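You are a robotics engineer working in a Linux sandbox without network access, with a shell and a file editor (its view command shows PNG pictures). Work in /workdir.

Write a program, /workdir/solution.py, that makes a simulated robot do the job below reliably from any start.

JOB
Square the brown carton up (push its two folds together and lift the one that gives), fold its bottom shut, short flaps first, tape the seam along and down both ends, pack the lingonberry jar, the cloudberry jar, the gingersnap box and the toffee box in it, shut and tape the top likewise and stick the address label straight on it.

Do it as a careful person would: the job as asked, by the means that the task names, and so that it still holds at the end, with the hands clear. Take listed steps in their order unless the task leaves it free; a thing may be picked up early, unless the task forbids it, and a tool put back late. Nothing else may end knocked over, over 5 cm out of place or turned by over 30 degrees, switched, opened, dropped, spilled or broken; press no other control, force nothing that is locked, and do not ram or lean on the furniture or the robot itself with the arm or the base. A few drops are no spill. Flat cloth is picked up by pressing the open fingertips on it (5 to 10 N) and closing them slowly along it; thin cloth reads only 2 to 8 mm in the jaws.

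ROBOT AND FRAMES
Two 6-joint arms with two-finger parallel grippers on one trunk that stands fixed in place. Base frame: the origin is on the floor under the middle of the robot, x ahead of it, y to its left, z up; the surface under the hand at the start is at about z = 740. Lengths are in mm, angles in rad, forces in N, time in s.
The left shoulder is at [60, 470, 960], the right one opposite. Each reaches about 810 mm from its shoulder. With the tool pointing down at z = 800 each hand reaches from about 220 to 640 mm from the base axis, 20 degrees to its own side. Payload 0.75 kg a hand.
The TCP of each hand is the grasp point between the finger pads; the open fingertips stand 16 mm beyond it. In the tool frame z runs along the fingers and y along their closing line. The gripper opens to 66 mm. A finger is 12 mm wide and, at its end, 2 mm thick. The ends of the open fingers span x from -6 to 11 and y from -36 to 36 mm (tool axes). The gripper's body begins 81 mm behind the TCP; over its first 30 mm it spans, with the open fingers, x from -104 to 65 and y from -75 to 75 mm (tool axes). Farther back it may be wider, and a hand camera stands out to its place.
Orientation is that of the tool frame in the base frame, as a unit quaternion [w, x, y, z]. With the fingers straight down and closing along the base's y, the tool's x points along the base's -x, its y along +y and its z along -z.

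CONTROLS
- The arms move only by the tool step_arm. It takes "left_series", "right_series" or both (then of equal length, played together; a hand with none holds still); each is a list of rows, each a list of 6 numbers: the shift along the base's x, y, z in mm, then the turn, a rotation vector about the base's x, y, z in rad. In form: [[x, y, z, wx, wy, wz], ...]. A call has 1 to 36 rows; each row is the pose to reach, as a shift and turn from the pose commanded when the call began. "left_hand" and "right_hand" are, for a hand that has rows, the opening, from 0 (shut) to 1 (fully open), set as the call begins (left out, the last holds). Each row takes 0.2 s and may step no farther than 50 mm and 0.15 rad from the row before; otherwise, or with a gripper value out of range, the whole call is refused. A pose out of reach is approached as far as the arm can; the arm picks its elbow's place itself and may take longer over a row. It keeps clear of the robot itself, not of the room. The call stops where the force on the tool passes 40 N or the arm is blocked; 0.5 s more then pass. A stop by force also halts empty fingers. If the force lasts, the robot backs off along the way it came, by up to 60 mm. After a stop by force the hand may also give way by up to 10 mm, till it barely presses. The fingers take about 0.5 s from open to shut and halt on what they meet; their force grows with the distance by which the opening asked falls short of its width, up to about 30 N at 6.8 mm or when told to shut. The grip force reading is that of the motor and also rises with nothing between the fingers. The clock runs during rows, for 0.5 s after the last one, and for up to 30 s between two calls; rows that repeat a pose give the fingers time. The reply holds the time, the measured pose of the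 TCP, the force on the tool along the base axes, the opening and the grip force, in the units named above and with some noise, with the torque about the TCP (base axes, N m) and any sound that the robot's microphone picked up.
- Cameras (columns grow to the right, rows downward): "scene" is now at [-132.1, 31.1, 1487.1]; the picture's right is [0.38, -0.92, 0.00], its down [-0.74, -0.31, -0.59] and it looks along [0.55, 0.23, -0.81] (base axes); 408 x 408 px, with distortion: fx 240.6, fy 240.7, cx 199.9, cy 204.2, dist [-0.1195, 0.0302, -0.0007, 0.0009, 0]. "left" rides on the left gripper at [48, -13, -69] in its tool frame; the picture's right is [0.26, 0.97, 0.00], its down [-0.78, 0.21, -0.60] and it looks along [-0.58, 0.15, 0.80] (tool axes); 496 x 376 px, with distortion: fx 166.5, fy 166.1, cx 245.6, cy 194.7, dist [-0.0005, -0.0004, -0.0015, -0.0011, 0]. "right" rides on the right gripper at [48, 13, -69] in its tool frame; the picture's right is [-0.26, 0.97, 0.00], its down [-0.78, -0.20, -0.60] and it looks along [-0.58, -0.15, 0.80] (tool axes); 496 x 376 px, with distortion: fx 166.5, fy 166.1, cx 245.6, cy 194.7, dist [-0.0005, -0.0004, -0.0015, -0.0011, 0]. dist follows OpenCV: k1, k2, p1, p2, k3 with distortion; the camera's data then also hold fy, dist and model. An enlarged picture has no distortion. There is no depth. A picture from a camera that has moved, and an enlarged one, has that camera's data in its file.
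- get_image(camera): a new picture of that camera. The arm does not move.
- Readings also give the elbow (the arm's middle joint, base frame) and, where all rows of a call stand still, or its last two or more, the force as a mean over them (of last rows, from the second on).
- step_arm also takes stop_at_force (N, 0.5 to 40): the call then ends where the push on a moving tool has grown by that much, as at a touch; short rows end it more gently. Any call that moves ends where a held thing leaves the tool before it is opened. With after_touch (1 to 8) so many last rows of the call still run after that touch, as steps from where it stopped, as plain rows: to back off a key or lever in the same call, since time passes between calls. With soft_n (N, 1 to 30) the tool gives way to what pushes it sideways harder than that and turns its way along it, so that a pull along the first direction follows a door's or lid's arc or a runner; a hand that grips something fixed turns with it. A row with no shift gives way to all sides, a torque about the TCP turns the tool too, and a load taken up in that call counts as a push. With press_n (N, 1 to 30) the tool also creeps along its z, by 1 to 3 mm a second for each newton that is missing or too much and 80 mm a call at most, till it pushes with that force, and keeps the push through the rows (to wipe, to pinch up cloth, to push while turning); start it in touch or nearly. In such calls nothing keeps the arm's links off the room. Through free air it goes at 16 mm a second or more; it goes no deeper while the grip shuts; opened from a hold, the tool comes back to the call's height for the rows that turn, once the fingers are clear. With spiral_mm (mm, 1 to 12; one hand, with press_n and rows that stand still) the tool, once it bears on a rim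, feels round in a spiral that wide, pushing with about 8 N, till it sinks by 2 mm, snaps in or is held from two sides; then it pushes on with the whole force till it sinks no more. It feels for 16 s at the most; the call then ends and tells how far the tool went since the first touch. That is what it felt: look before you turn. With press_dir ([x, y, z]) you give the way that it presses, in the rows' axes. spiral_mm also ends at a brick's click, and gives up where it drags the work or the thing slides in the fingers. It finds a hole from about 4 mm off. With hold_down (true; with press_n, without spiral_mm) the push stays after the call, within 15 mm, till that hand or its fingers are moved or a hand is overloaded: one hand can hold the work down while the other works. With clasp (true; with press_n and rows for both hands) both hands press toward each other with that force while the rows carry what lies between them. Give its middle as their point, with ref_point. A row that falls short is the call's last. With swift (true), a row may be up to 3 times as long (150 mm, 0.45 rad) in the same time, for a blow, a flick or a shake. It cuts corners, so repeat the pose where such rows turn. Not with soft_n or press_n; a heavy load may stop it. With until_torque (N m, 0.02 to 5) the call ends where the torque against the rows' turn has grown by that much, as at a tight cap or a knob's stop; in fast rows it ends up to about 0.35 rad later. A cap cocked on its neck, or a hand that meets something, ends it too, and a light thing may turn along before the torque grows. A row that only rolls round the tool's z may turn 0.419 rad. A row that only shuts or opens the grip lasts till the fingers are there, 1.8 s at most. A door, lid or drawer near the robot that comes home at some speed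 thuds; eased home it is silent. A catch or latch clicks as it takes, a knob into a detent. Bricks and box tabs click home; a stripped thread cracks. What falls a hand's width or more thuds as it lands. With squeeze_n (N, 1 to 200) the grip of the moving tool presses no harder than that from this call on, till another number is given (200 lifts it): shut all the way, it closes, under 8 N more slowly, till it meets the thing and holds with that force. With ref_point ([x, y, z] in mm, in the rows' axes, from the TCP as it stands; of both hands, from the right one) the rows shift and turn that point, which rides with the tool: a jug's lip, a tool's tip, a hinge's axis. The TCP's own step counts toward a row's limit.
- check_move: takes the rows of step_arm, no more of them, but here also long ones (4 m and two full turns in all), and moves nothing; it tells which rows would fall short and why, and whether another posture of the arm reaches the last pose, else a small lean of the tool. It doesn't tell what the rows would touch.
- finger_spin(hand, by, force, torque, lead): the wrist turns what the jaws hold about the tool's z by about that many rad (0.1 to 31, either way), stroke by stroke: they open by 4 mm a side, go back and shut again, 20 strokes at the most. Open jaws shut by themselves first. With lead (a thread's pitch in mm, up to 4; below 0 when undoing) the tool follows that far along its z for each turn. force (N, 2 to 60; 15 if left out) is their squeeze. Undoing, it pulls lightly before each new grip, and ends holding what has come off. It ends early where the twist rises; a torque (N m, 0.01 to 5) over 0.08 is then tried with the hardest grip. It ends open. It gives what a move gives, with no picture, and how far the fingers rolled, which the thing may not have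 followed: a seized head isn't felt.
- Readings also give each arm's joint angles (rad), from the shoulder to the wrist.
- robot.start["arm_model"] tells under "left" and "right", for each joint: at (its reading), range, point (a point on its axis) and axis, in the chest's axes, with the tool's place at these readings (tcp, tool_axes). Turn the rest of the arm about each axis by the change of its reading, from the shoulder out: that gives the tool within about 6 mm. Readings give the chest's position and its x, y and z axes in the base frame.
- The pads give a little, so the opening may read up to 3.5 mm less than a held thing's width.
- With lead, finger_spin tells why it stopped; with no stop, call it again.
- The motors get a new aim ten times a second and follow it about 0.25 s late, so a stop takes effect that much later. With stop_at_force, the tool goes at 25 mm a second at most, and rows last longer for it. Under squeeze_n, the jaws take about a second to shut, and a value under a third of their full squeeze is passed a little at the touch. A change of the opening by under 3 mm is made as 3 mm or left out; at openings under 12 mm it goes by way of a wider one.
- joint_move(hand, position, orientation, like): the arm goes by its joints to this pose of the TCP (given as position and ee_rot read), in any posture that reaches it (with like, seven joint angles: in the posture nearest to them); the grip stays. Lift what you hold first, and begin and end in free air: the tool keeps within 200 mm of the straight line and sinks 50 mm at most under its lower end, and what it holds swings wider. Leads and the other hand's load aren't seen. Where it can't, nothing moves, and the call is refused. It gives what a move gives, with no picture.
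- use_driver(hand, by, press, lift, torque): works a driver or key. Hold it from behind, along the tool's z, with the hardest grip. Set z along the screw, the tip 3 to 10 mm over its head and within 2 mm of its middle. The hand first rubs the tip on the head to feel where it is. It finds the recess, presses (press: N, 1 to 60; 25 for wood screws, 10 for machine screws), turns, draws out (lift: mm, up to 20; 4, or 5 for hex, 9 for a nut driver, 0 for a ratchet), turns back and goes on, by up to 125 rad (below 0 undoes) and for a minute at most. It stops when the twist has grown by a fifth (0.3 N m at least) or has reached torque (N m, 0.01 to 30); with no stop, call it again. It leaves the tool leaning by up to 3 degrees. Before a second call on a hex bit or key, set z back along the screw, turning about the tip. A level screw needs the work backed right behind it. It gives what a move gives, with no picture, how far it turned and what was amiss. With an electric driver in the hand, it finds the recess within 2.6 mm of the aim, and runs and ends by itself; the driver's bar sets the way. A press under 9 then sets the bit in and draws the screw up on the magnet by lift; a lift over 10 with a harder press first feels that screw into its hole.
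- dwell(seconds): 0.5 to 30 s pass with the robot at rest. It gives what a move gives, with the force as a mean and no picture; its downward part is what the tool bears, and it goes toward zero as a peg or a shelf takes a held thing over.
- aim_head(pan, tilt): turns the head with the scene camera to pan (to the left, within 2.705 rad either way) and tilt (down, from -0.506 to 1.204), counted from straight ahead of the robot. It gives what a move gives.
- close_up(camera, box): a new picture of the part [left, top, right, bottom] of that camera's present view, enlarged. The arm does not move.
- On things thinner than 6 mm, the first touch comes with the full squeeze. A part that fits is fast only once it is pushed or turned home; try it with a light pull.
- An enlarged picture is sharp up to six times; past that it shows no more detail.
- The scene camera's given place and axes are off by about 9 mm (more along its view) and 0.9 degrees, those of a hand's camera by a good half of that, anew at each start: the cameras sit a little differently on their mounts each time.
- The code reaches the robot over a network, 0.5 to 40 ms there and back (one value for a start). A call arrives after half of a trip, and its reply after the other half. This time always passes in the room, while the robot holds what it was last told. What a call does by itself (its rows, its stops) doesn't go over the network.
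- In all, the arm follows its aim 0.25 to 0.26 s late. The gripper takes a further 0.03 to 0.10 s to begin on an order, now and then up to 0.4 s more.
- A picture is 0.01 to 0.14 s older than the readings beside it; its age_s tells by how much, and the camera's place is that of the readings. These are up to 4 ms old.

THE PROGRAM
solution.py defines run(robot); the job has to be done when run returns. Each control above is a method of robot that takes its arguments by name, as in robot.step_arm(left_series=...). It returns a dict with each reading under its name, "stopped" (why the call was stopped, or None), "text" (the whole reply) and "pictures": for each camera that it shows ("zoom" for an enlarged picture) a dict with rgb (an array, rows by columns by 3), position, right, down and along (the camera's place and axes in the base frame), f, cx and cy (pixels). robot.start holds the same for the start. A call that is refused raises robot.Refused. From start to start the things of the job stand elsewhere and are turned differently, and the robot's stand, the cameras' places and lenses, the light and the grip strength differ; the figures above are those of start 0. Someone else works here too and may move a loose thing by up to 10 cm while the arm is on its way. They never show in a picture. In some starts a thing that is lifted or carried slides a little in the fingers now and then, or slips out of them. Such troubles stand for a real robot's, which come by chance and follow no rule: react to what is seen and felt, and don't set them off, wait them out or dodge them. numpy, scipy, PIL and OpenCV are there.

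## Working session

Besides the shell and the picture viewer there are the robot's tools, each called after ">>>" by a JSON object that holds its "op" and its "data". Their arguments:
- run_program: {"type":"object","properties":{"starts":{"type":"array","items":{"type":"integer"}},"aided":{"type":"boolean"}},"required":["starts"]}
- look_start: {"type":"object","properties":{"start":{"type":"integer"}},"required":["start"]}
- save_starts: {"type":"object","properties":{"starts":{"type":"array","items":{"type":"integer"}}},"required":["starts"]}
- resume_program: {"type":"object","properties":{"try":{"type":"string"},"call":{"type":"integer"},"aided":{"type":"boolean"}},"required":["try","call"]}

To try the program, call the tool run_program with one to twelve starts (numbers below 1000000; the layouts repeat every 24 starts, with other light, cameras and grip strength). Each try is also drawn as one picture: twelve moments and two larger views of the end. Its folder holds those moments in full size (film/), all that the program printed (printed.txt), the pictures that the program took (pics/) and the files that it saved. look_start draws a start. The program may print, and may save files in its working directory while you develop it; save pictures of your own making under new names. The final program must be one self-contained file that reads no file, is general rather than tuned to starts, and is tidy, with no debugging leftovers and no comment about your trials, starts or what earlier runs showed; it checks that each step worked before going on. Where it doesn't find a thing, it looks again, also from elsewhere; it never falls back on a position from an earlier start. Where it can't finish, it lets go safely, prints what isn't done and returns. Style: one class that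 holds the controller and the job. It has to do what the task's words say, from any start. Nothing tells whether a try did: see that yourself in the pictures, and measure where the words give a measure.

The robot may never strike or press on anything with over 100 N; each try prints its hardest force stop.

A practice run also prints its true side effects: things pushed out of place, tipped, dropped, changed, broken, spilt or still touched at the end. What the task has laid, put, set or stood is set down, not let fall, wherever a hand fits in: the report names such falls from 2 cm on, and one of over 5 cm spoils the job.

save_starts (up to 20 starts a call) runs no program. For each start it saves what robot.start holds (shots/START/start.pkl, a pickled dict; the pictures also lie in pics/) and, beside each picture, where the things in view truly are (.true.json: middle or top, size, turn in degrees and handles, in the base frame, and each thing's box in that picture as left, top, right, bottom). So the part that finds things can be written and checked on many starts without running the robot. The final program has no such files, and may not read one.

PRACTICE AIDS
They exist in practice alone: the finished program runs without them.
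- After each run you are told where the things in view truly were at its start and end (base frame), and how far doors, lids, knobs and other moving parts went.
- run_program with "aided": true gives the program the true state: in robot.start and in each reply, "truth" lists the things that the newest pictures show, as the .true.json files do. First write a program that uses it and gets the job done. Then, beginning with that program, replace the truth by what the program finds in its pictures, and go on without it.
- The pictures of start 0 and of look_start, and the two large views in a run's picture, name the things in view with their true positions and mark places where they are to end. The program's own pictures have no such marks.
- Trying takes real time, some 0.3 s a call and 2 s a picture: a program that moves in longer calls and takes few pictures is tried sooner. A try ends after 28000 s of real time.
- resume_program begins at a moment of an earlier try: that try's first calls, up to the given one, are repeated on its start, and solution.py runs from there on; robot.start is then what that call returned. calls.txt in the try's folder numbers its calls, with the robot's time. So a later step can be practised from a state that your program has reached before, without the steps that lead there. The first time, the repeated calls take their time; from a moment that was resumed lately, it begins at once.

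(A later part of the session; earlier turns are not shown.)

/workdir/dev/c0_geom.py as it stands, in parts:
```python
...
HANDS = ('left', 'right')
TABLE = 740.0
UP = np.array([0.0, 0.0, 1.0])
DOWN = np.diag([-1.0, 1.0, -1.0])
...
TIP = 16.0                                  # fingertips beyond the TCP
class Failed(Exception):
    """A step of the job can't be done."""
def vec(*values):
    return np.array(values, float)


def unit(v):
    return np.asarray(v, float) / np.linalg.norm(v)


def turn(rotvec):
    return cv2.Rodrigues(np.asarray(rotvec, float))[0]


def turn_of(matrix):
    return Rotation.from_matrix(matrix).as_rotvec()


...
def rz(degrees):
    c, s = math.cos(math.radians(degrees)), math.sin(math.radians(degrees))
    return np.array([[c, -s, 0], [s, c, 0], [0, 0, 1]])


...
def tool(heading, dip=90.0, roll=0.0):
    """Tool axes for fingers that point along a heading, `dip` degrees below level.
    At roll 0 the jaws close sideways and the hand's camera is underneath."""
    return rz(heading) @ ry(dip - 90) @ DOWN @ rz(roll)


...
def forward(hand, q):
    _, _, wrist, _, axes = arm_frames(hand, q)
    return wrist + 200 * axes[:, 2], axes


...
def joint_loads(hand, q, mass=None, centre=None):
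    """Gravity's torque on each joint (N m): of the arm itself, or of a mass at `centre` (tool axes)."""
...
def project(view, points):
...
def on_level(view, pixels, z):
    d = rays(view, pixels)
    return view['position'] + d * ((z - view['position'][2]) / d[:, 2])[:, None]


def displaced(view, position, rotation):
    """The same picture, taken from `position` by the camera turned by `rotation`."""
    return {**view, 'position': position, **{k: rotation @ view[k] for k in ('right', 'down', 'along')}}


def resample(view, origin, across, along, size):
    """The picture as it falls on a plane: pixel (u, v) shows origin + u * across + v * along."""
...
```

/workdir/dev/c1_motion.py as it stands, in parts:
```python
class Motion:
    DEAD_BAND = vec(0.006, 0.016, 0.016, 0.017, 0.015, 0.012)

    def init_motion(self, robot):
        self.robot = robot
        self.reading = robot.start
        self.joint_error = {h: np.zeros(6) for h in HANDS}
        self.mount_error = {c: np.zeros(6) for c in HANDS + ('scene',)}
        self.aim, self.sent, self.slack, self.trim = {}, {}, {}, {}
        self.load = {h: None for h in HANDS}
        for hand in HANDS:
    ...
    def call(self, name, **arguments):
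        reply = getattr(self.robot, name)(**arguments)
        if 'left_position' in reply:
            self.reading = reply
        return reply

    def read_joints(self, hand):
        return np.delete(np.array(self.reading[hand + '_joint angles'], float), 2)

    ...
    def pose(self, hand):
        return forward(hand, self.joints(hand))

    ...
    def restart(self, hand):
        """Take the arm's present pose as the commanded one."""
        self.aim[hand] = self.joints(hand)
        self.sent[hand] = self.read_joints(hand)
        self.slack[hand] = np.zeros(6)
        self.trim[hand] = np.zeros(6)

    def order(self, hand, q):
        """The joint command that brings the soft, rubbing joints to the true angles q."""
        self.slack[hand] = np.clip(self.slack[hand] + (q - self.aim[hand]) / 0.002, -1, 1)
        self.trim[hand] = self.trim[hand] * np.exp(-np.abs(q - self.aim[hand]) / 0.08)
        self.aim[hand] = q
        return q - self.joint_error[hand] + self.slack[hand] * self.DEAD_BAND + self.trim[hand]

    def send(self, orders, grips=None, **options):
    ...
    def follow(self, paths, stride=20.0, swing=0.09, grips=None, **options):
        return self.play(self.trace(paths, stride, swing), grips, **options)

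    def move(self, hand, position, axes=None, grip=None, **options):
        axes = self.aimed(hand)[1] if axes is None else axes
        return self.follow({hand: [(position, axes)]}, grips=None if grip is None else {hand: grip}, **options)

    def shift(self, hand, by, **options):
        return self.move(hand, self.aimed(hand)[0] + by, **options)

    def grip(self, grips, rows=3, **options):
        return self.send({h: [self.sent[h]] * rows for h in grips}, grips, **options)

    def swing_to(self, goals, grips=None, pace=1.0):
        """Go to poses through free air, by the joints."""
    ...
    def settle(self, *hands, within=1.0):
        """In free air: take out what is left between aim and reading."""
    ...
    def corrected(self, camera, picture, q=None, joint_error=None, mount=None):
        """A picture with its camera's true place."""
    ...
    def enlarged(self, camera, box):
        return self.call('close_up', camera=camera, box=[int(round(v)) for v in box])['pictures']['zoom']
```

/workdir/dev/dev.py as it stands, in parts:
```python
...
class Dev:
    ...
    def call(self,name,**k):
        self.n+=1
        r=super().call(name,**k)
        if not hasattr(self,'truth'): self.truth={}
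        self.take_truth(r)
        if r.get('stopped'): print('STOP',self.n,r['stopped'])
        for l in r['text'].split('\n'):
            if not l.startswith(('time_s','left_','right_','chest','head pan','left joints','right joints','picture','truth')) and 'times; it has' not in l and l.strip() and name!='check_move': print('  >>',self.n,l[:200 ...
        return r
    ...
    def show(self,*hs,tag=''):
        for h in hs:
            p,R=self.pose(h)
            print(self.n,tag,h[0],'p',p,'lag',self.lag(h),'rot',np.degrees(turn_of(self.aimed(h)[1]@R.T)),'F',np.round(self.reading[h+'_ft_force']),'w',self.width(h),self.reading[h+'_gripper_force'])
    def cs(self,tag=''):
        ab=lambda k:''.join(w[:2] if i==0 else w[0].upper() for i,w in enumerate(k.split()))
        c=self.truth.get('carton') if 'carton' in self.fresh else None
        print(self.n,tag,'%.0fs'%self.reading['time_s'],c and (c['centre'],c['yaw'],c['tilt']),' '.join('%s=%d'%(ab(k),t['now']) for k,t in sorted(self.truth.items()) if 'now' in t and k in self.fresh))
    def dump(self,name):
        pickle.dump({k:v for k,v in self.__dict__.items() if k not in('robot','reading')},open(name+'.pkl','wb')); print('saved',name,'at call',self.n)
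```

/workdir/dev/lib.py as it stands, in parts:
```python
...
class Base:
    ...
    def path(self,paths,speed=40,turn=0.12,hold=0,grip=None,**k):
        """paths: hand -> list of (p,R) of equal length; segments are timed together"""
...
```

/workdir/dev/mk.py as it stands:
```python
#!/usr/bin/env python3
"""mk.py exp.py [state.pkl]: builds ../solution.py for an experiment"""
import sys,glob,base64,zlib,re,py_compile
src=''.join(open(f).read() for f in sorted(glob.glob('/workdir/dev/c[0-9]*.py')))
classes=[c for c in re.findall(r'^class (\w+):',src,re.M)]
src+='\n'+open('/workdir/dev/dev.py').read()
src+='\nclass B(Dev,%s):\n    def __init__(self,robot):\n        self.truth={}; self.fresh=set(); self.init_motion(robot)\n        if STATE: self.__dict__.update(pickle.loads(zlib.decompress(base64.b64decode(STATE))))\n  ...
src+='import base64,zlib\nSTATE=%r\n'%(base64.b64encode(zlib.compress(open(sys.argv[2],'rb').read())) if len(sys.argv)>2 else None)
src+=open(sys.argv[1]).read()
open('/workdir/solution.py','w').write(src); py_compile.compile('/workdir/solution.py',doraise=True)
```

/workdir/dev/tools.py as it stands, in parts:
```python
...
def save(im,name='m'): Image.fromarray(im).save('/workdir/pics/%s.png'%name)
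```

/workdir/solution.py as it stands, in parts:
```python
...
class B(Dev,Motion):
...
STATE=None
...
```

```bash
cd /workdir/dev; cat > fr.py <<'EOF'
from c0_geom import *
import pickle,glob
np.set_printoptions(precision=1, suppress=True, linewidth=170)
for st in (8,9):
 log=pickle.load(open('../runs/008_start%d/fr.pkl'%st,'rb'))
 for H in HANDS:
  L=[l for l in log if l[0]==H]
  def f(x):
    o=[]
    for l in L:
        s=np.clip((l[2]-l[1])/.04,-1,1); g=joint_loads(H,l[2])
        p0,R0=forward(H,l[2]); p1,R1=forward(H,l[2]-l[4]+(x[6:12]*s+x[12:18]*g+x[18:24]*s*abs(g))/1000)
        o.append(np.r_[p0+x[:3]-p1,200*turn_of(turn(np.radians(x[3:6]))@R0@R1.T)])
    return np.r_[np.ravel(o),x/np.r_[[3]*3,[1]*3,[20]*6,[10]*6,[10]*6]]
  x=least_squares(f,np.zeros(24),loss='soft_l1').x
  r=f(x)[:-24].reshape(-1,6)
  print(st,H,'off',x[:6],'d',x[6:12],'g',x[12:18],'sg',x[18:],'res',np.median(abs(r),0),r.std(0))
EOF
python3 fr.py
```

```text
8 left off [ 0.8 -0.2  8.8 -0.7 -0.3 -0.1] d [ 2.4  6.8 10.   3.7  2.9  2.7] g [-0.  -3.2 -1.1 -1.2  6.7 -2.1] sg [ 0.   1.5 -1.5 -2.1  7.6  0.2] res [0.4 0.3 0.4 1.  2.5 1. ] [0.8 0.5 0.6 2.3 3.2 1.6]
8 right off [ 0.2 -1.2  7.2  0.6  0.1  0.1] d [ 2.6  7.1  4.6 -0.4  3.4  2.6] g [ 0.  -3.5 -1.4 -0.3  0.5 -1. ] sg [-0.   1.9  0.6 11.3  0.9 -0.4] res [0.4 0.2 0.3 1.2 2.3 0.8] [0.6 0.4 1.4 2.  2.7 1.4]
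9 left off [-0.6  1.8  8.  -0.7  0.1 -0.1] d [1.9 8.3 8.9 3.4 2.9 2.1] g [ 0.  -3.2 -1.2 -1.5  7.6 -0.3] sg [-0.   1.6 -0.8  0.1  2.2 -0. ] res [0.4 0.4 0.5 1.2 2.3 0.8] [0.6 0.7 0.7 2.7 2.7 1.3]
9 right off [ 0.3  0.4  8.3  0.6 -0.1  0.2] d [ 1.8  7.1 10.4 -0.6  3.5  2.9] g [-0.  -3.5 -0.9 -2.6 -1.2 -1.3] sg [ 0.   1.5 -1.3 14.  -0.7 -0.6] res [0.5 0.5 0.5 1.2 2.3 0.9] [0.6 0.8 1.4 2.  2.9 1.5]
```

```bash
cd /workdir/dev; python3 - <<'EOF'
s=open('c1_motion.py').read()
s=s.replace("""    DEAD_BAND = vec(0.006, 0.016, 0.016, 0.017, 0.015, 0.012)
""","""    SAG = vec(0, -3.3, -1.1, 0, 0, 0) / 1000              # rad for each N m of the arm's weight
    RUB = vec(2.2, 7.0, 7.5, 3.0, 3.0, 2.6) / 1000        # rad that a joint trails its command
    RUB_LOADED = vec(0, 1.5, 0, 0, 0, 0) / 1000           # and more for each N m
""")
s=s.replace("""        self.sent[hand] = self.read_joints(hand)
""","""        self.sent[hand] = self.read_joints(hand) + self.SAG * joint_loads(hand, self.aim[hand])
""")
s=s.replace("""        return q - self.joint_error[hand] + self.slack[hand] * self.DEAD_BAND + self.trim[hand]
""","""        weight = joint_loads(hand, q)
        rubbing = self.slack[hand] * (self.RUB + self.RUB_LOADED * np.abs(weight))
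        return q - self.joint_error[hand] + self.SAG * weight + rubbing + self.trim[hand]
""")
open('c1_motion.py','w').write(s)
EOF
cat > c2_cal.py <<'EOF'

class Calib:
    MAP_ORIGIN, MAP_STEP, MAP_SIZE = vec(900, 720, TABLE), 1.5, (1040, 480)

    # ----------------------------------------------------------- calibration

    def table_map(self, view):
        return resample(view, self.MAP_ORIGIN, vec(0, -self.MAP_STEP, 0), vec(-self.MAP_STEP, 0, 0), self.MAP_SIZE)

    def map_points(self, pixels):
        return self.MAP_ORIGIN - self.MAP_STEP * np.column_stack([pixels[:, 1], pixels[:, 0], 0 * pixels[:, 0]])

    @staticmethod
    def grain(image):
        """The wood's pattern without the shading, and where there is wood."""
        f = image.astype(np.float32) + 4
        wood = (f[..., 0] > 1.08 * f[..., 1]) & (f[..., 1] > 1.05 * f[..., 2]) & (f[..., 0] > 35)
        wood = cv2.erode(wood.astype(np.uint8), np.ones((5, 5), np.uint8)).astype(np.float32)
        level = np.log(f[..., 1] + f[..., 2]) * wood
        fine, coarse = (cv2.GaussianBlur(level, (0, 0), s) / (cv2.GaussianBlur(wood, (0, 0), s) + 1e-4) for s in (1, 6))
        return np.clip(fine - coarse, -0.1, 0.1) * wood, wood

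    def match_grain(self, reference, view, search):
        """Pixels of a hand's picture, and the points of the table's map that they show."""
        pattern, wood = self.grain(self.table_map(view))
        half, pairs = 14, []
        edge = half + search
        for v in range(edge, self.MAP_SIZE[1] - edge, 12):
            for u in range(edge, self.MAP_SIZE[0] - edge, 12):
                patch = np.s_[v - half:v + half + 1, u - half:u + half + 1]
                away = self.MAP_ORIGIN - self.MAP_STEP * vec(v, u, 0) - view['position']
                if math.hypot(away[0], away[1]) > -1.8 * away[2] or wood[patch].mean() < 0.95:
                    continue
                score = cv2.matchTemplate(reference[v - edge:v + edge + 1, u - edge:u + edge + 1], pattern[patch],
                                          cv2.TM_CCOEFF_NORMED)
                _, best, _, (i, j) = cv2.minMaxLoc(score)
                if best < 0.55 or not (0 < i < 2 * search and 0 < j < 2 * search):
                    continue
                bend_u, bend_v = 2 * best - score[j, i - 1] - score[j, i + 1], 2 * best - score[j - 1, i] - score[j + 1, i]
                if min(bend_u, bend_v) > 0.01:
                    pairs.append((u, v, u + i - search + (score[j, i + 1] - score[j, i - 1]) / (2 * bend_u),
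                                  v + j - search + (score[j + 1, i] - score[j - 1, i]) / (2 * bend_v)))
        return np.array(pairs, float).reshape(-1, 4)

    def register(self, reference, view, search):
        """Tie a hand's picture to the table's map: pixels and map points, or None."""
        x = np.zeros(6)
        for reach in (search, 8, 4):
            current = displaced(view, view['position'] + x[:3], turn(x[3:]))
            pairs = self.match_grain(reference, current, reach)
            if len(pairs) < 12:
                return None
            pixels, points = project(current, self.map_points(pairs[:, :2])), self.map_points(pairs[:, 2:])
            good = np.ones(len(pairs), bool)
            if reach == search:
                good = cv2.estimateAffine2D(pairs[:, :2].copy(), pairs[:, 2:].copy(), ransacReprojThreshold=3)[1][:, 0] > 0

            def misses(x, keep):
                return project(displaced(view, view['position'] + x[:3], turn(x[3:])), points[keep]) - pixels[keep]

            x = least_squares(lambda x: np.r_[misses(x, good).ravel(), x[:3] / 30, x[3:] / 0.1], x, loss='cauchy',
                              f_scale=0.6, x_scale=[1, 1, 1, 0.004, 0.004, 0.004]).x
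        good = np.linalg.norm(misses(x, slice(None)), axis=1) < 1.0
        if good.sum() < max(14, 0.5 * len(good)):
            return None
        keep = np.flatnonzero(good)[np.linspace(0, good.sum() - 1, min(30, good.sum())).astype(int)]
        return pixels[keep], points[keep]

    def adjust(self, overview, ties):
        """Fit the joints' and the cameras' errors to all the ties between the hands' pictures and the overview."""
        spread = np.r_[6, 6, 14, [0.011] * 3, *[np.r_[0.02, 0.015, 0.015, [0.04] * 3, 4, 4, 6, [0.007] * 3]] * 2]

        def misses(x):
            scene = self.corrected('scene', overview, mount=x[:6])
            out = [x / spread]
            for hand, picture, q, pixels, scene_pixels in ties:
                own = x[6:18] if hand == 'left' else x[18:]
                view = self.corrected(hand, picture, q, own[:6], own[6:])
                out.append((project(view, on_level(scene, scene_pixels, TABLE)) - pixels).ravel() / 3)
            return np.concatenate(out)

        first = np.r_[self.mount_error['scene'], *[np.r_[self.joint_error[h], self.mount_error[h]] for h in HANDS]]
        fit = least_squares(misses, first, loss='soft_l1', f_scale=0.5, x_scale=spread)
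        self.mount_error['scene'] = fit.x[:6]
        for hand, own in zip(HANDS, (fit.x[6:18], fit.x[18:])):
            self.aim[hand] = self.aim[hand] + own[:6] - self.joint_error[hand]
            self.joint_error[hand], self.mount_error[hand] = own[:6], own[6:]
        return 3 * np.median(np.abs(fit.fun[len(spread):]))

    def park(self, *hands):
        self.swing_to({h: (vec(300, 520 if h == 'left' else -520, 1090), DOWN) for h in hands})

    def calibrate(self):
        """The hands' cameras and the head's camera look at the same wood from several postures."""
        self.park(*HANDS)
        self.call('aim_head', pan=0.0, tilt=0.85)
        overview = self.picture('scene')
        self.tiles = []
        mosaic = np.zeros(self.MAP_SIZE[::-1] + (3,), np.uint8)
        for y in (380, -30, -440):
            u, v = project(overview, vec(470, y, TABLE))[0]
            u = np.clip(u, 63, overview['rgb'].shape[1] - 63)
            self.tiles.append(self.enlarged('scene', (u - 62, v - 62, u + 62, v + 62)))
            part = self.table_map(self.tiles[-1])
            seen = cv2.erode(part.max(axis=2), np.ones((5, 5), np.uint8)) > 0
            mosaic[seen] = part[seen]
        reference, _ = self.grain(mosaic)
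        ties = []
        postures = ((420, 440, 960, 0, 85, 0), (430, 330, 940, 50, 60, 10), (400, 400, 930, 30, 70, 95),
                    (330, 190, 940, 85, 65, 60), (400, 170, 930, 65, 50, -20), (470, 300, 920, 20, 55, -85),
                    (500, 450, 900, -20, 65, -60), (380, 330, 910, 80, 95, 0), (420, 260, 930, 95, 35, 100))
        for x, y, z, heading, dip, roll in postures:
            self.swing_to({h: (vec(x, s * y, z), tool(-s * heading, dip, s * roll)) for h, s in zip(HANDS, (1, -1))})
            for hand in HANDS:
                picture = self.picture(hand)
                known = any(t[0] == hand for t in ties)
                guess = self.corrected(hand, picture)
                drift = self.corrected('scene', overview)
                centre = np.r_[guess['position'][:2], TABLE]
                offset = on_level(overview, project(drift, centre), TABLE)[0] - centre
                guess['position'] = guess['position'] + offset
                found = self.register(reference, guess, 20 if known else 40)
                print(hand, None if found is None else len(found[0]))
                if found is not None:
                    ties.append((hand, picture, self.read_joints(hand), found[0], project(overview, found[1])))
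            if ties:
                miss = self.adjust(overview, ties)
        self.ties, self.overview = ties, overview
        print('miss', miss)
        if min(sum(t[0] == h for t in ties) for h in HANDS) < 4 or miss > 2.0:
            raise Failed('the hands could not be calibrated on the table')

EOF
cat > e4.py <<'EOF'
def run(robot):
    b=B(robot); t=time.process_time()
    b.calibrate()
    print('cpu',time.process_time()-t,'scene',b.mount_error['scene'][:3],np.degrees(b.mount_error['scene'][3:]))
    for h in HANDS: print(h,np.degrees(b.joint_error[h]),b.mount_error[h][:3],np.degrees(b.mount_error[h][3:]))
    b.park(*HANDS)
    b.picture('scene')
    b.dump('cal')
    c=b.truth['carton']; C=vec(*c['centre']); Rc=rz(c['yaw'])
    for h,P,R in (('right',C+Rc@vec(100,-160,0),tool(70,60)),('left',C+Rc@vec(-60,-160,0),tool(-70,60))):
        P[2]=TABLE
        b.swing_to({h:(P-TIP*R[:,2]+120*UP,R)},{h:0}); b.show(h); b.picture(h)
        b.move(h,P-TIP*R[:,2]+20*UP); b.show(h); b.settle(h); b.show(h)
        for dz in (10,6,3,0,-3,-6,-10,-15,-20):
            b.move(h,P-TIP*R[:,2]+dz*UP); b.show(h,tag='dz%d tipz %.1f'%(dz,(b.pose(h)[0]+TIP*b.pose(h)[1][:,2])[2]))
        b.move(h,P+150*UP); b.park(h)
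EOF
./mk.py e4.py
```

```text
(no output)
```

>>> {"op": "run_program", "data": {"starts": [8], "aided": true}}

```text
start 8: the program crashed; ended at 70 s after 49 calls; force stops 3, the hardest at 47 N; side effects: none; picture: runs/009_start8/film.png
truly, at the start (base frame, mm): brown carton middle [442.0, -133.0, 742.0], turned -89.0 degrees; lingonberry jar middle [321.0, 153.0, 781.0], turned 87.0 degrees; brown carton inside top [398.0, -134.0, 813.0], turned -89.0 degrees; cloudberry jar middle [327.0, 263.0, 781.0], turned 87.0 degrees; gingersnap box middle [408.0, 148.0, 768.0], turned 87.0 degrees; toffee box middle [414.0, 258.0, 765.0], turned 87.0 degrees; address label middle [518.0, 76.0, 815.0], turned -84.0 degrees; preserve board middle [366.0, 206.0, 744.0], turned 87.0 degrees; label feeder middle [544.0, 79.0, 777.0], turned -84.0 degrees; brown carton left bottom flap middle [360.0, -105.0, 748.0], turned to 0.0 degrees (shut 90.0, open 0.0); brown carton front bottom flap middle [356.0, -135.0, 742.0], turned to 0.0 degrees (shut 90.0, open 0.0); brown carton back bottom flap middle [359.0, -275.0, 751.0], turned to 0.0 degrees (shut 90.0, open 0.0); brown carton left wall middle [442.0, -103.0, 748.0], turned to 2.0 degrees (shut 90.0, open 0.0); brown carton back wall middle [445.0, -273.0, 751.0], turned to 178.0 degrees (shut 90.0, open 0.0); brown carton left top flap middle [524.0, -102.0, 748.0], turned to 0.0 degrees (shut 90.0, open 0.0); brown carton front top flap middle [529.0, -132.0, 742.0], turned to 0.0 degrees (shut 90.0, open 0.0)
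truly, at the end (base frame, mm): brown carton middle [442.0, -133.0, 742.0], turned -89.0 degrees; lingonberry jar middle [321.0, 153.0, 781.0], turned 87.0 degrees; brown carton inside top [398.0, -134.0, 813.0], turned -89.0 degrees; cloudberry jar middle [327.0, 263.0, 781.0], turned 87.0 degrees; gingersnap box middle [408.0, 148.0, 768.0], turned 87.0 degrees; toffee box middle [414.0, 258.0, 765.0], turned 87.0 degrees; address label middle [518.0, 76.0, 815.0], turned -84.0 degrees; brown carton back bottom flap middle [359.0, -275.0, 751.0], turned to 0.0 degrees (shut 90.0, open 0.0); brown carton right bottom flap middle [363.0, -305.0, 744.0], turned to -0.0 degrees (shut 90.0, open 0.0); brown carton front bottom flap middle [356.0, -135.0, 742.0], turned to 0.0 degrees (shut 90.0, open 0.0); brown carton left bottom flap middle [360.0, -105.0, 748.0], turned to 0.0 degrees (shut 90.0, open 0.0); brown carton back wall middle [445.0, -273.0, 751.0], turned to 178.0 degrees (shut 90.0, open 0.0); brown carton left wall middle [442.0, -103.0, 748.0], turned to 2.0 degrees (shut 90.0, open 0.0); brown carton back top flap middle [531.0, -272.0, 751.0], turned to 0.0 degrees (shut 90.0, open 0.0); brown carton left top flap middle [524.0, -102.0, 748.0], turned to 0.0 degrees (shut 90.0, open 0.0); blue tape gun middle [427.0, -540.0, 769.0], turned -9.0 degrees
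truly, parts that move: brown carton left bottom flap turns from 90 (shut) to 0 (open) degrees: 0 at the start, 0 to 0 on the way, 0 at the end; brown carton front bottom flap turns from 90 (shut) to 0 (open) degrees: 0 at the start, 0 to 0 on the way, 0 at the end; brown carton back bottom flap turns from 90 (shut) to 0 (open) degrees: 0 at the start, 0 to 0 on the way, 0 at the end; brown carton left wall turns from 90 (shut) to 0 (open) degrees: 2 at the start, 2 to 2 on the way, 2 at the end; brown carton back wall turns from 90 (shut) to 0 (open) degrees: 178 at the start, 178 to 178 on the way, 178 at the end; brown carton left top flap turns from 90 (shut) to 0 (open) degrees: 0 at the start, 0 to 0 on the way, 0 at the end; brown carton front top flap turns from 90 (shut) to 0 (open) degrees: 0 at the start, 0 to 0 on the way, 0 at the end; brown carton right bottom flap turns from 90 (shut) to 0 (open) degrees: -0 at the start, -0 to -0 on the way, -0 at the end
 25.4
STOP 47 stopped in row 1 (right hand): the force on the tool passed its limit at 47 N (the readings are from after the stop); the commanded pose is now the measured one
  >> 47 stops so far: 1, the hardest at 47 N
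  >> 47 stopped in row 1 (right hand): the force on the tool passed its limit at 47 N (the readings are from after the stop); the commanded pose is now the measured one
47 dz-6 tipz 738.2 r p [ 282.7 -243.   752. ] lag [0. 0. 0.] rot [0. 0. 0.] F [ 2. -1. -2.] w 0.0 0.0
STOP 48 stopped in row 1 (right hand): the force on the tool passed its limit at 44 N (the readings are from after the stop); the commanded pose is now the measured one
  >> 48 stops so far: 2, the hardest at 47 N
  >> 48 stopped in row 1 (right hand): the force on the tool passed its limit at 44 N (the readings are from after the stop); the commanded pose is now the measured one
48 dz-10 tipz 737.9 r p [ 283.4 -242.8  751.7] lag [0. 0. 0.] rot [0. 0. 0.] F [-1. -2.  1.] w 0.0 0.1
STOP 49 stopped in row 1 (right hand): the force on the tool passed its limit at 46 N (the readings are from after the stop); the commanded pose is now the measured one
  >> 49 stops so far: 3, the hardest at 47 N
  >> 49 stopped in row 1 (right hand): the force on the tool passed its limit at 46 N (the readings are from after the stop); the commanded pose is now the measured one
49 dz-15 tipz 738.0 r p [ 283.6 -243.2  751.6] lag [0. 0. 0.] rot [0. 0. 0.] F [-3. -0.  4.] w 0.4 1.8
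Traceback (most recent call last):
  File "solution.py", line 522, in run
    b.move(h,P-TIP*R[:,2]+dz*UP); b.show(h,tag='dz%d tipz %.1f'%(dz,(b.pose(h)[0]+TIP*b.pose(h)[1][:,2])[2]))
    ~~~~~~^^^^^^^^^^^^^^^^^^^^^^
  File "solution.py", line 280, in move
    return self.follow({hand: [(position, axes)]}, grips=None if grip is None else {hand: grip}, **options)
           ~~~~~~~~~~~^^^^^^^^^^^^^^^^^^^^^^^^^^^^^^^^^^^^^^^^^^^^^^^^^^^^^^^^^^^^^^^^^^^^^^^^^^^^^^^^^^^^^
  File "solution.py", line 276, in follow
    return self.play(self.trace(paths, stride, swing), grips, **options)
                     ~~~~~~~~~~^^^^^^^^^^^^^^^^^^^^^^
  File "solution.py", line 269, in trace
    raise Failed(f'the {h} hand cannot reach {np.round(goal[h][0])}')
<run_path>.Failed: the right hand cannot reach [ 281. -243.  734.]
```

```bash
cd /workdir/dev; head -36 ../runs/009_start8/printed.txt | grep -v '^\(left\|right\) [0-9N]'; grep '^\(left\|right\) [0-9N]' ../runs/009_start8/printed.txt | tr '\n' ' '
```

```text
  >> 3 taken
  >> 8 taken
  >> 9 taken
  >> 11 taken
  >> 12 taken
  >> 14 taken
  >> 15 taken
  >> 17 taken
  >> 18 taken
  >> 20 taken
  >> 21 taken
  >> 23 taken
  >> 24 taken
  >> 26 taken
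  >> 27 taken
  >> 30 taken
  >> 31 taken
  >> 34 taken
  >> 35 taken
left 30 right 30 left 30 right 30 left 30 right None left 30 right 30 left 30 right 30 left 30 right None left 30 right 30 left 30 right None left 29 right 26 
```

```bash
cd /workdir/dev; sed -i "s/'picture','truth'))/'picture','truth','taken','stops so far','stopped in'))/" dev.py; grep -v '>>' ../runs/009_start8/printed.txt | sed -n 19,36p
```

```text
miss 0.37984785539252636
cpu 7.8304206800000005 scene [ -1.3  -9.4 -17.5] [ 0.1 -0.1 -0.4]
left [-1.4 -0.5  1.  -0.2  0.1  0.1] [2.9 4.9 0.8] [-0.5 -0.1 -0. ]
right [ 2.4  2.6 -2.8 -2.8 -2.1 -2.2] [-1.9 -0.3 -4.8] [ 0.  -0.6 -0. ]
saved cal at call 38
39  r p [ 281.2 -244.4  873.1] lag [-0.2  1.1  0.8] rot [ 0.3 -0.1  0.1] F [ 3. -2.  6.] w 0.0 25.7
41  r p [ 281.1 -243.4  773.3] lag [-0.1  0.1  0.6] rot [ 0.4  0.1 -0.4] F [0. 1. 4.] w 0.0 25.3
41  r p [ 281.1 -243.4  773.3] lag [-0.1  0.1  0.6] rot [ 0.4  0.1 -0.4] F [0. 1. 4.] w 0.0 25.3
42 dz10 tipz 748.9 r p [ 280.7 -244.1  762.8] lag [0.3 0.8 1. ] rot [ 0.4 -0.  -0. ] F [-5. -4.  7.] w 0.0 25.3
43 dz6 tipz 744.8 r p [ 280.7 -244.1  758.7] lag [0.3 0.8 1.1] rot [ 0.5 -0.1  0.1] F [-6. -5.  8.] w 0.0 25.6
44 dz3 tipz 742.0 r p [ 281.  -243.4  755.9] lag [0.  0.1 0.9] rot [ 0.4 -0.2 -0. ] F [-7. -3.  8.] w 0.0 25.1
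45 dz0 tipz 738.7 r p [ 280.4 -243.6  752.6] lag [0.6 0.3 1.2] rot [ 0.4 -0.3 -0. ] F [-7. -4.  8.] w 0.0 26.0
46 dz-3 tipz 737.8 r p [ 282.3 -243.1  751.6] lag [-1.3 -0.2 -0.8] rot [ 0.3  0.3 -0.2] F [-11. -10.  23.] w 0.0 25.4
STOP 47 stopped in row 1 (right hand): the force on the tool passed its limit at 47 N (the readings are from after the stop); the commanded pose is now the measured one
47 dz-6 tipz 738.2 r p [ 282.7 -243.   752. ] lag [0. 0. 0.] rot [0. 0. 0.] F [ 2. -1. -2.] w 0.0 0.0
STOP 48 stopped in row 1 (right hand): the force on the tool passed its limit at 44 N (the readings are from after the stop); the commanded pose is now the measured one
48 dz-10 tipz 737.9 r p [ 283.4 -242.8  751.7] lag [0. 0. 0.] rot [0. 0. 0.] F [-1. -2.  1.] w 0.0 0.1
STOP 49 stopped in row 1 (right hand): the force on the tool passed its limit at 46 N (the readings are from after the stop); the commanded pose is now the measured one
```

```bash
cd /workdir/dev; cat > xv.py <<'EOF'
from c0_geom import *
exec(open('c1_motion.py').read()); exec(open('c2_cal.py').read())
import pickle
np.set_printoptions(precision=1, suppress=True, linewidth=170)
class B(Calib,Motion):
    def __init__(s): pass
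b=B(); b.__dict__.update(pickle.load(open('../runs/009_start8/cal.pkl','rb')))
sc,res,truth=pickle.load(open('007_start8.pkl','rb'))
old=[]
for h,pic,r,uv,us in res:
    k=np.linspace(0,len(uv)-1,30).astype(int)
    old.append((h,pic,np.delete(np.array(r[h+'_joint angles']),2),uv[k],project(b.overview,on_level(sc,us[k],740))))
def ev(ties):
    s=b.corrected('scene',b.overview)
    for H in HANDS:
        E=[]
        for h,pic,q,uv,us in ties:
            if h!=H: continue
            c=b.corrected(h,pic,q); P=on_level(s,us,740)
            y=least_squares(lambda y:(project(displaced(c,c['position']+y[:3],turn(y[3:])),P)-uv).ravel(),np.zeros(6),x_scale=[1,1,1,.004,.004,.004]).x
            p1,_=forward(h,q+b.joint_error[h]); E.append(np.r_[y[:3]+np.cross(y[3:],p1-c['position']),np.degrees(y[3:]),np.abs(project(c,P)-uv).mean()])
        print(H,len(E),'median',np.median(E,0),'mad',np.median(np.abs(E),0),'max',np.abs(E).max(0))
def pr():
    print('scene',b.mount_error['scene'][:3],np.degrees(b.mount_error['scene'][3:]))
    for h in HANDS: print(h,np.degrees(b.joint_error[h]),b.mount_error[h][:3],np.degrees(b.mount_error[h][3:]))
    s=b.corrected('scene',b.overview); print(on_level(s,project(b.overview,[[300,300,740],[300,-500,740],[550,0,740]]),740).ravel())
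pr(); ev(b.ties); ev(old)
print(b.adjust(b.overview,b.ties+old)); pr(); ev(b.ties); ev(old)
from PIL import Image
ims=[]
for t in b.tiles:
    v=b.corrected('scene',t); im=v['rgb'].copy()
    P=[vec(*truth[n]['centre'][:2],814)+vec(24*math.cos(a),24*math.sin(a),0) for n in('lingonberry jar','cloudberry jar') for a in np.arange(0,6.28,.8)]
    c=truth['carton']; P+=[vec(*c['centre'][:2],752)+rz(c['yaw'])@vec(a,bb,0) for a in(-100,40,240) for bb in(-121,-50.5,50.5,121)]
    g=truth['blue tape gun']; P+=[vec(*g['centre'][:2],794)+rz(g['yaw'])@vec(40+54*math.cos(a),8.5+54*math.sin(a),0) for a in np.arange(0,6.28,.5)]
    im=cv2.resize(im,None,fx=1.5,fy=1.5,interpolation=cv2.INTER_CUBIC)
    for u in project(v,np.array(P)): cv2.circle(im,tuple(int(x) for x in (u+.5)*1.5),1,(0,255,0),-1)
    ims.append(im)
Image.fromarray(np.hstack(ims)).save('../pics/m.png')
EOF
python3 xv.py
```

```text
scene [ -1.3  -9.4 -17.5] [ 0.1 -0.1 -0.4]
left [-1.4 -0.5  1.  -0.2  0.1  0.1] [2.9 4.9 0.8] [-0.5 -0.1 -0. ]
right [ 2.4  2.6 -2.8 -2.8 -2.1 -2.2] [-1.9 -0.3 -4.8] [ 0.  -0.6 -0. ]
[ 305.6  308.5  740.   312.2 -513.9  740.   565.1    2.4  740. ]
left 9 median [-0.2  0.1  0.1  0.1  0.   0.1  0.3] mad [0.3 1.  0.7 0.3 0.1 0.1 0.3] max [1.1 3.2 4.  1.  0.5 0.4 0.4]
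right 6 median [ 3.3  2.   1.  -0.4  0.7  0.   0.8] mad [3.3 2.7 2.  0.5 0.7 0.2 0.8] max [12.1  7.1 22.7  4.6  2.7  2.5  2.7]
left 26 median [-1.4  1.  -0.4 -0.2  0.   0.1  0.8] mad [1.4 1.2 0.8 0.2 0.1 0.1 0.8] max [9.1 4.3 7.3 0.7 1.4 0.7 6.3]
right 15 median [ 2.1  1.1  3.8  0.1 -0.2 -0.4  2. ] mad [3.7 2.5 3.8 0.2 0.6 0.4 2. ] max [13.4  7.6 36.2  3.   4.9  0.7  7.3]
0.3206387805147557
scene [  3.3  -4.2 -24.6] [0.3 0.2 0.2]
left [-0.7 -0.3  0.4 -0.   0.3  0.1] [2.8 4.3 0.4] [-0.5 -0.  -0. ]
right [ 1.8  0.1 -0.2 -3.2 -2.6 -1.6] [-7.1 -0.8 -2.3] [ 0.  0. -0.]
[ 306.   303.3  740.   302.5 -522.4  740.   564.    -7.3  740. ]
left 9 median [ 0.5 -1.1  0.3  0.3  0.   0.   0.4] mad [0.5 1.1 0.3 0.3 0.1 0.1 0.4] max [2.3 5.  4.6 1.3 0.9 0.4 0.7]
right 6 median [ 1.4 -0.4  0.1  0.1  0.4  0.2  0.8] mad [1.4 1.  2.1 0.2 0.4 0.2 0.8] max [20.9 13.1 23.2  5.   2.5  3.3  4. ]
left 26 median [ 0.1 -0.6  0.5  0.1  0.1  0.1  0.3] mad [0.4 0.8 0.7 0.1 0.1 0.1 0.3] max [5.1 5.2 6.  0.9 1.5 0.7 4.5]
right 15 median [ 0.6  0.2  0.8  0.   0.2 -0.   0.4] mad [0.8 0.6 0.8 0.1 0.2 0.1 0.4] max [11.   2.  29.6  2.9  4.1  0.8  5.9]
```

View /workdir/pics/m.png

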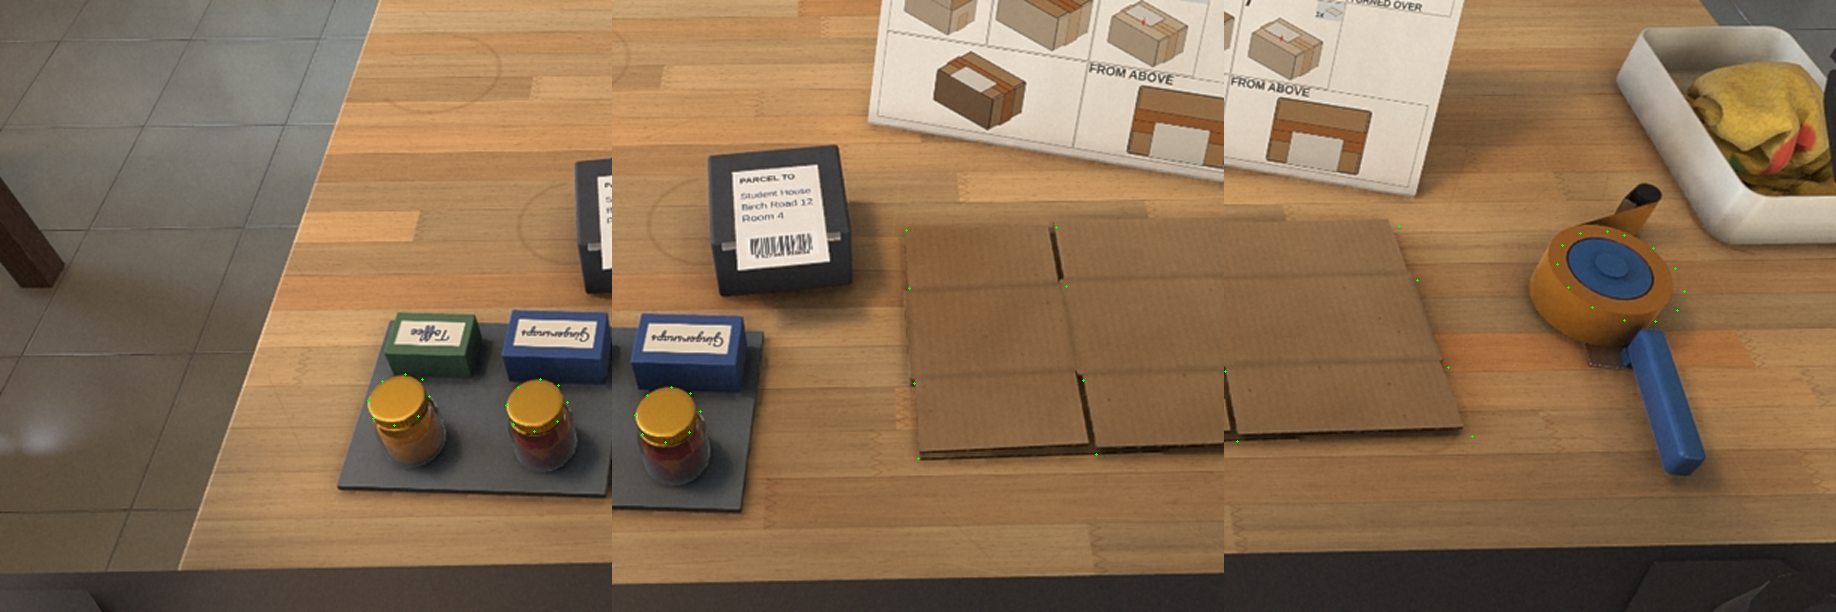

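```bash
cd /workdir/dev; python3 - <<'EOF'
s=open('xv.py').read()
s=s.replace("pr(); ev(b.ties); ev(old)\nprint(b.adjust(b.overview,b.ties+old)); pr(); ev(b.ties); ev(old)\n","""
def clean(ties):
    out=[]; s=b.corrected('scene',b.overview)
    for h,pic,q,uv,us in ties:
        P=on_level(s,us,740); c=truth['carton']; L=(P-c['centre'])@rz(c['yaw']); g=truth['blue tape gun']; G=(P-g['centre'])@rz(g['yaw'])
        k=~((abs(L[:,0]-70)<200)&(abs(L[:,1])<150))&~((abs(G[:,0]-30)<200)&(abs(G[:,1])<110))
        print(h[0],k.sum(),end='; ')
        if k.sum()>=12: out.append((h,pic,q,uv[k],us[k]))
    print(); return out
T=clean(b.ties); O=clean(old)
print(b.adjust(b.overview,T)); pr(); ev(T); ev(O)
print(b.adjust(b.overview,T+O)); pr(); ev(T); ev(O)
""")
open('xv.py','w').write(s)
EOF
python3 xv.py
```

```text
l 30; r 20; l 28; r 3; l 30; l 21; r 20; l 24; r 23; l 30; l 30; r 15; l 27; l 13; r 4; 
r 29; r 25; r 29; r 25; r 27; r 18; r 16; r 26; r 13; r 25; r 23; r 24; r 21; r 21; r 30; l 30; l 30; l 30; l 30; l 30; l 30; l 30; l 30; l 30; l 30; l 30; l 30; l 30; l 30; l 30; l 30; l 30; l 30; l 30; l 30; l 30; l 30; l 30; l 30; l 30; l 30; 
0.24502132590704662
scene [  1.9  -3.1 -24.9] [0.3 0.3 0.2]
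left [-0.6 -0.5  0.7 -0.1  0.3  0.2] [3.2 4.5 0.3] [-0.6 -0.1 -0. ]
right [ 1.9 -0.2 -0.2 -3.1 -2.  -1.5] [-6.6 -1.3 -0.5] [ 0.1 -0.1 -0. ]
[ 304.1  303.2  740.   299.  -521.5  740.   560.9   -7.5  740. ]
left 9 median [-0.1 -0.1 -0.1  0.  -0.   0.1  0.3] mad [0.1 0.8 0.3 0.2 0.1 0.1 0.3] max [1.  3.3 3.9 0.8 0.4 0.4 0.4]
right 4 median [-0.1  0.6  0.4 -0.  -0.1  0.   0.3] mad [0.3 0.7 0.7 0.1 0.1 0.1 0.3] max [0.5 2.  2.  0.6 0.1 0.1 0.4]
left 26 median [-0.6 -0.3 -0.2  0.1  0.1  0.1  0.4] mad [0.6 0.7 0.4 0.1 0.1 0.1 0.4] max [6.8 5.6 7.2 0.8 1.5 0.8 5.2]
right 15 median [ 0.2  0.1  0.1 -0.  -0.1 -0.1  0.7] mad [0.8 0.7 0.7 0.2 0.2 0.1 0.7] max [ 9.7  5.2 27.4  2.7  4.3  0.6  6.1]
0.2833248609062551
scene [  3.4  -4.4 -25.4] [0.3 0.3 0.2]
left [-0.7 -0.3  0.4 -0.   0.3  0.1] [2.9 4.3 0.5] [-0.5 -0.  -0. ]
right [ 1.9 -0.  -0.3 -3.3 -2.3 -1.4] [-7.5 -1.  -1.6] [-0.  0. -0.]
[ 306.   303.   740.   302.  -523.5  740.   564.    -8.   740. ]
left 9 median [0.3 0.1 0.3 0.1 0.  0.1 0.3] mad [0.5 1.  0.6 0.2 0.1 0.1 0.3] max [0.8 3.2 3.  0.7 0.5 0.4 0.6]
right 4 median [ 1.2 -0.4  0.3 -0.   0.3  0.1  0.4] mad [1.2 0.7 0.7 0.2 0.3 0.1 0.4] max [1.4 1.2 2.5 0.4 0.3 0.3 0.4]
left 26 median [ 0.2 -0.7  0.5  0.1  0.1  0.1  0.3] mad [0.5 0.8 0.7 0.1 0.1 0.1 0.3] max [4.8 5.3 6.  0.9 1.5 0.7 4.4]
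right 15 median [ 1.2 -0.5  0.4  0.1  0.3  0.   0.3] mad [1.2 0.6 0.6 0.2 0.3 0.  0.3] max [12.   3.3 28.5  2.9  3.9  0.6  6.1]
```

```bash
cd /workdir/dev; cat >> xv.py <<'EOF'
pickle.dump({'joint_error':b.joint_error,'mount_error':b.mount_error},open('cal8.pkl','wb'))
EOF
python3 xv.py >/dev/null; python3 - <<'EOF'
s=open('mk.py').read()
s=s.replace("if STATE: self.__dict__.update(pickle.loads(zlib.decompress(base64.b64decode(STATE))))\\n","if STATE:\\n            st=pickle.load(open(STATE,\"rb\")); self.__dict__.update(st)\\n            if \"aim\" not in st: [self.restart(h) for h in HANDS]\\n")
s=s.replace("(base64.b64encode(zlib.compress(open(sys.argv[2],'rb').read())) if len(sys.argv)>2 else None)","(__import__('os').path.abspath(sys.argv[2]) if len(sys.argv)>2 else None)")
open('mk.py','w').write(s)
s=open('dev.py').read()
s+='''    def snap(self,P,span=450,name=None):
        """scene close-up around a point"""
        if getattr(self,'head',None)!=tuple(self.reading['head pan, tilt']) or not hasattr(self,'ov'):
            self.ov=self.picture('scene'); self.head=tuple(self.reading['head pan, tilt'])
        v=self.corrected('scene',self.ov); u=project(v,P)[0]; r=span/2*v['f']/np.linalg.norm(P-v['position'])
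        u=np.clip(u,r+1,407-r)
        z=self.corrected('scene',self.enlarged('scene',(u[0]-r,u[1]-r,u[0]+r,u[1]+r)))
        if name: cv2.imwrite('s%03d_%s.png'%(self.n,name),z['rgb'][...,::-1])
        return z
'''
open('dev.py','w').write(s)
EOF
cat > e5.py <<'EOF'
def run(robot):
    b=B(robot); b.park(*HANDS); b.call('aim_head',pan=-0.15,tilt=0.85)
    b.picture('scene')
    P=vec(300,-120,1020); cam=b.corrected('scene',b.picture('scene'))['position']; v=unit(P-cam); z=unit(vec(0,1,0)-v*v[1]); ims=[]
    for nm,R,g in (('xz',np.column_stack([np.cross(-v,z),-v,z]),0),('yz',np.column_stack([v,np.cross(z,v),z]),0),('yz',np.column_stack([v,np.cross(z,v),z]),66)):
        b.swing_to({'right':(P,R)},{'right':g}); b.grip({'right':g}); p,R=b.pose('right')
        zv=b.snap(p-70*R[:,2],260); a=R[:,0] if nm=='xz' else R[:,1]
        im=resample(zv,p-180*R[:,2]-120*a,R[:,2]*.4,a*.4,(550,600)); im=np.clip(255*(im/255.)**.6,0,255).astype(np.uint8)
        for k in range(-180,41,20): cv2.line(im,(int((k+180)/.4),0),(int((k+180)/.4),600),(0,200,0),1); cv2.putText(im,str(k),(int((k+180)/.4),10),0,.35,(255,0,0))
        for k in range(-120,121,20): cv2.line(im,(0,int((k+120)/.4)),(550,int((k+120)/.4)),(0,200,0),1); cv2.putText(im,str(k),(0,int((k+120)/.4)),0,.35,(255,0,0))
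        ims.append(im)
    cv2.imwrite('grip.png',np.hstack(ims)[...,::-1])
    c=b.truth['carton']; O=vec(*c['centre'][:2],TABLE); Rc=rz(c['yaw']); yaw=c['yaw']
    W=lambda x,y,z:O+Rc@vec(x,y,z)
    RL=tool(yaw,75); RR=tool(yaw+180,60)
    tcp=lambda tip,R:(tip-TIP*R[:,2],R)
    b.swing_to({'left':tcp(W(-125,0,120),RL),'right':tcp(W(262,0,120),RR)},{'left':66,'right':66})
    b.follow({'left':[tcp(W(-125,0,15),RL)],'right':[tcp(W(262,0,15),RR)]}); b.settle(*HANDS)
    b.follow({'left':[tcp(W(-120,0,3),RL)],'right':[tcp(W(258,0,4),RR)]}); b.show(*HANDS)
    b.follow({'left':[tcp(W(-108,0,3),RL)],'right':[tcp(W(250,0,4),RR)]},stride=4); b.show(*HANDS)
    b.snap(W(70,0,50),520,'a'); b.cs()
    b.follow({'right':[tcp(W(245,0,4),RR)]},stride=4); b.show(*HANDS)
    arc=lambda t:tcp(W(104+141*math.cos(math.radians(t)),0,4+138*math.sin(math.radians(t))-5*math.sin(math.radians(t))),RR)
    for t0,t1 in ((0,10),(10,30),(30,60),(60,90)):
        b.follow({'right':[arc(t) for t in np.linspace(t0,t1,5)[1:]]},stride=8); b.show(*HANDS)
        b.snap(W(70,0,50),520,'t%d'%t1); b.cs()
    b.shift('right',Rc@vec(150,0,60)); b.snap(W(70,0,50),520,'rel'); b.cs()
    b.call('dwell',seconds=10);  b.cs()
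EOF
./mk.py e5.py cal8.pkl
```

```text
(no output)
```

>>> {"op": "run_program", "data": {"starts": [8], "aided": true}}

```text
start 8: the program crashed; ended at 11 s after 8 calls; force stops 0; side effects: none; picture: runs/010_start8/film.png
truly, at the start (base frame, mm): brown carton middle [442.0, -133.0, 742.0], turned -89.0 degrees; lingonberry jar middle [321.0, 153.0, 781.0], turned 87.0 degrees; brown carton inside top [398.0, -134.0, 813.0], turned -89.0 degrees; cloudberry jar middle [327.0, 263.0, 781.0], turned 87.0 degrees; gingersnap box middle [408.0, 148.0, 768.0], turned 87.0 degrees; toffee box middle [414.0, 258.0, 765.0], turned 87.0 degrees; address label middle [518.0, 76.0, 815.0], turned -84.0 degrees; preserve board middle [366.0, 206.0, 744.0], turned 87.0 degrees; label feeder middle [544.0, 79.0, 777.0], turned -84.0 degrees; brown carton left bottom flap middle [360.0, -105.0, 748.0], turned to 0.0 degrees (shut 90.0, open 0.0); brown carton front bottom flap middle [356.0, -135.0, 742.0], turned to 0.0 degrees (shut 90.0, open 0.0); brown carton back bottom flap middle [359.0, -275.0, 751.0], turned to 0.0 degrees (shut 90.0, open 0.0); brown carton left wall middle [442.0, -103.0, 748.0], turned to 2.0 degrees (shut 90.0, open 0.0); brown carton back wall middle [445.0, -273.0, 751.0], turned to 178.0 degrees (shut 90.0, open 0.0); brown carton left top flap middle [524.0, -102.0, 748.0], turned to 0.0 degrees (shut 90.0, open 0.0); brown carton front top flap middle [529.0, -132.0, 742.0], turned to 0.0 degrees (shut 90.0, open 0.0)
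truly, at the end (base frame, mm): brown carton middle [442.0, -133.0, 742.0], turned -89.0 degrees; lingonberry jar middle [321.0, 153.0, 781.0], turned 87.0 degrees; brown carton inside top [398.0, -134.0, 813.0], turned -89.0 degrees; cloudberry jar middle [327.0, 263.0, 781.0], turned 87.0 degrees; gingersnap box middle [408.0, 148.0, 768.0], turned 87.0 degrees; toffee box middle [414.0, 258.0, 765.0], turned 87.0 degrees; address label middle [518.0, 76.0, 815.0], turned -84.0 degrees; brown carton left bottom flap middle [360.0, -105.0, 748.0], turned to 0.0 degrees (shut 90.0, open 0.0); brown carton front bottom flap middle [356.0, -135.0, 742.0], turned to 0.0 degrees (shut 90.0, open 0.0); brown carton left wall middle [442.0, -103.0, 748.0], turned to 2.0 degrees (shut 90.0, open 0.0); brown carton back bottom flap middle [359.0, -275.0, 751.0], turned to 0.0 degrees (shut 90.0, open 0.0); brown carton right bottom flap middle [363.0, -305.0, 744.0], turned to -0.0 degrees (shut 90.0, open 0.0); brown carton back wall middle [445.0, -273.0, 751.0], turned to 178.0 degrees (shut 90.0, open 0.0); brown carton left top flap middle [524.0, -102.0, 748.0], turned to 0.0 degrees (shut 90.0, open 0.0); brown carton front top flap middle [529.0, -132.0, 742.0], turned to 0.0 degrees (shut 90.0, open 0.0); brown carton back top flap middle [531.0, -272.0, 751.0], turned to 0.0 degrees (shut 90.0, open 0.0)
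truly, parts that move: brown carton left bottom flap turns from 90 (shut) to 0 (open) degrees: 0 at the start, 0 to 0 on the way, 0 at the end; brown carton front bottom flap turns from 90 (shut) to 0 (open) degrees: 0 at the start, 0 to 0 on the way, 0 at the end; brown carton back bottom flap turns from 90 (shut) to 0 (open) degrees: 0 at the start, 0 to 0 on the way, 0 at the end; brown carton left wall turns from 90 (shut) to 0 (open) degrees: 2 at the start, 2 to 2 on the way, 2 at the end; brown carton back wall turns from 90 (shut) to 0 (open) degrees: 178 at the start, 178 to 178 on the way, 178 at the end; brown carton left top flap turns from 90 (shut) to 0 (open) degrees: 0 at the start, 0 to 0 on the way, 0 at the end; brown carton front top flap turns from 90 (shut) to 0 (open) degrees: 0 at the start, 0 to 0 on the way, 0 at the end; brown carton back top flap turns from 90 (shut) to 0 (open) degrees: 0 at the start, 0 to 0 on the way, 0 at the end
Traceback (most recent call last):
  File "solution.py", line 524, in run
    b.swing_to({'right':(P,R)},{'right':g}); b.grip({'right':g}); p,R=b.pose('right')
    ~~~~~~~~~~^^^^^^^^^^^^^^^^^^^^^^^^^^^^^
  File "solution.py", line 294, in swing_to
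    raise Failed(f'the {hand} hand cannot reach {np.round(position)}')
<run_path>.Failed: the right hand cannot reach [ 300. -120. 1020.]
```

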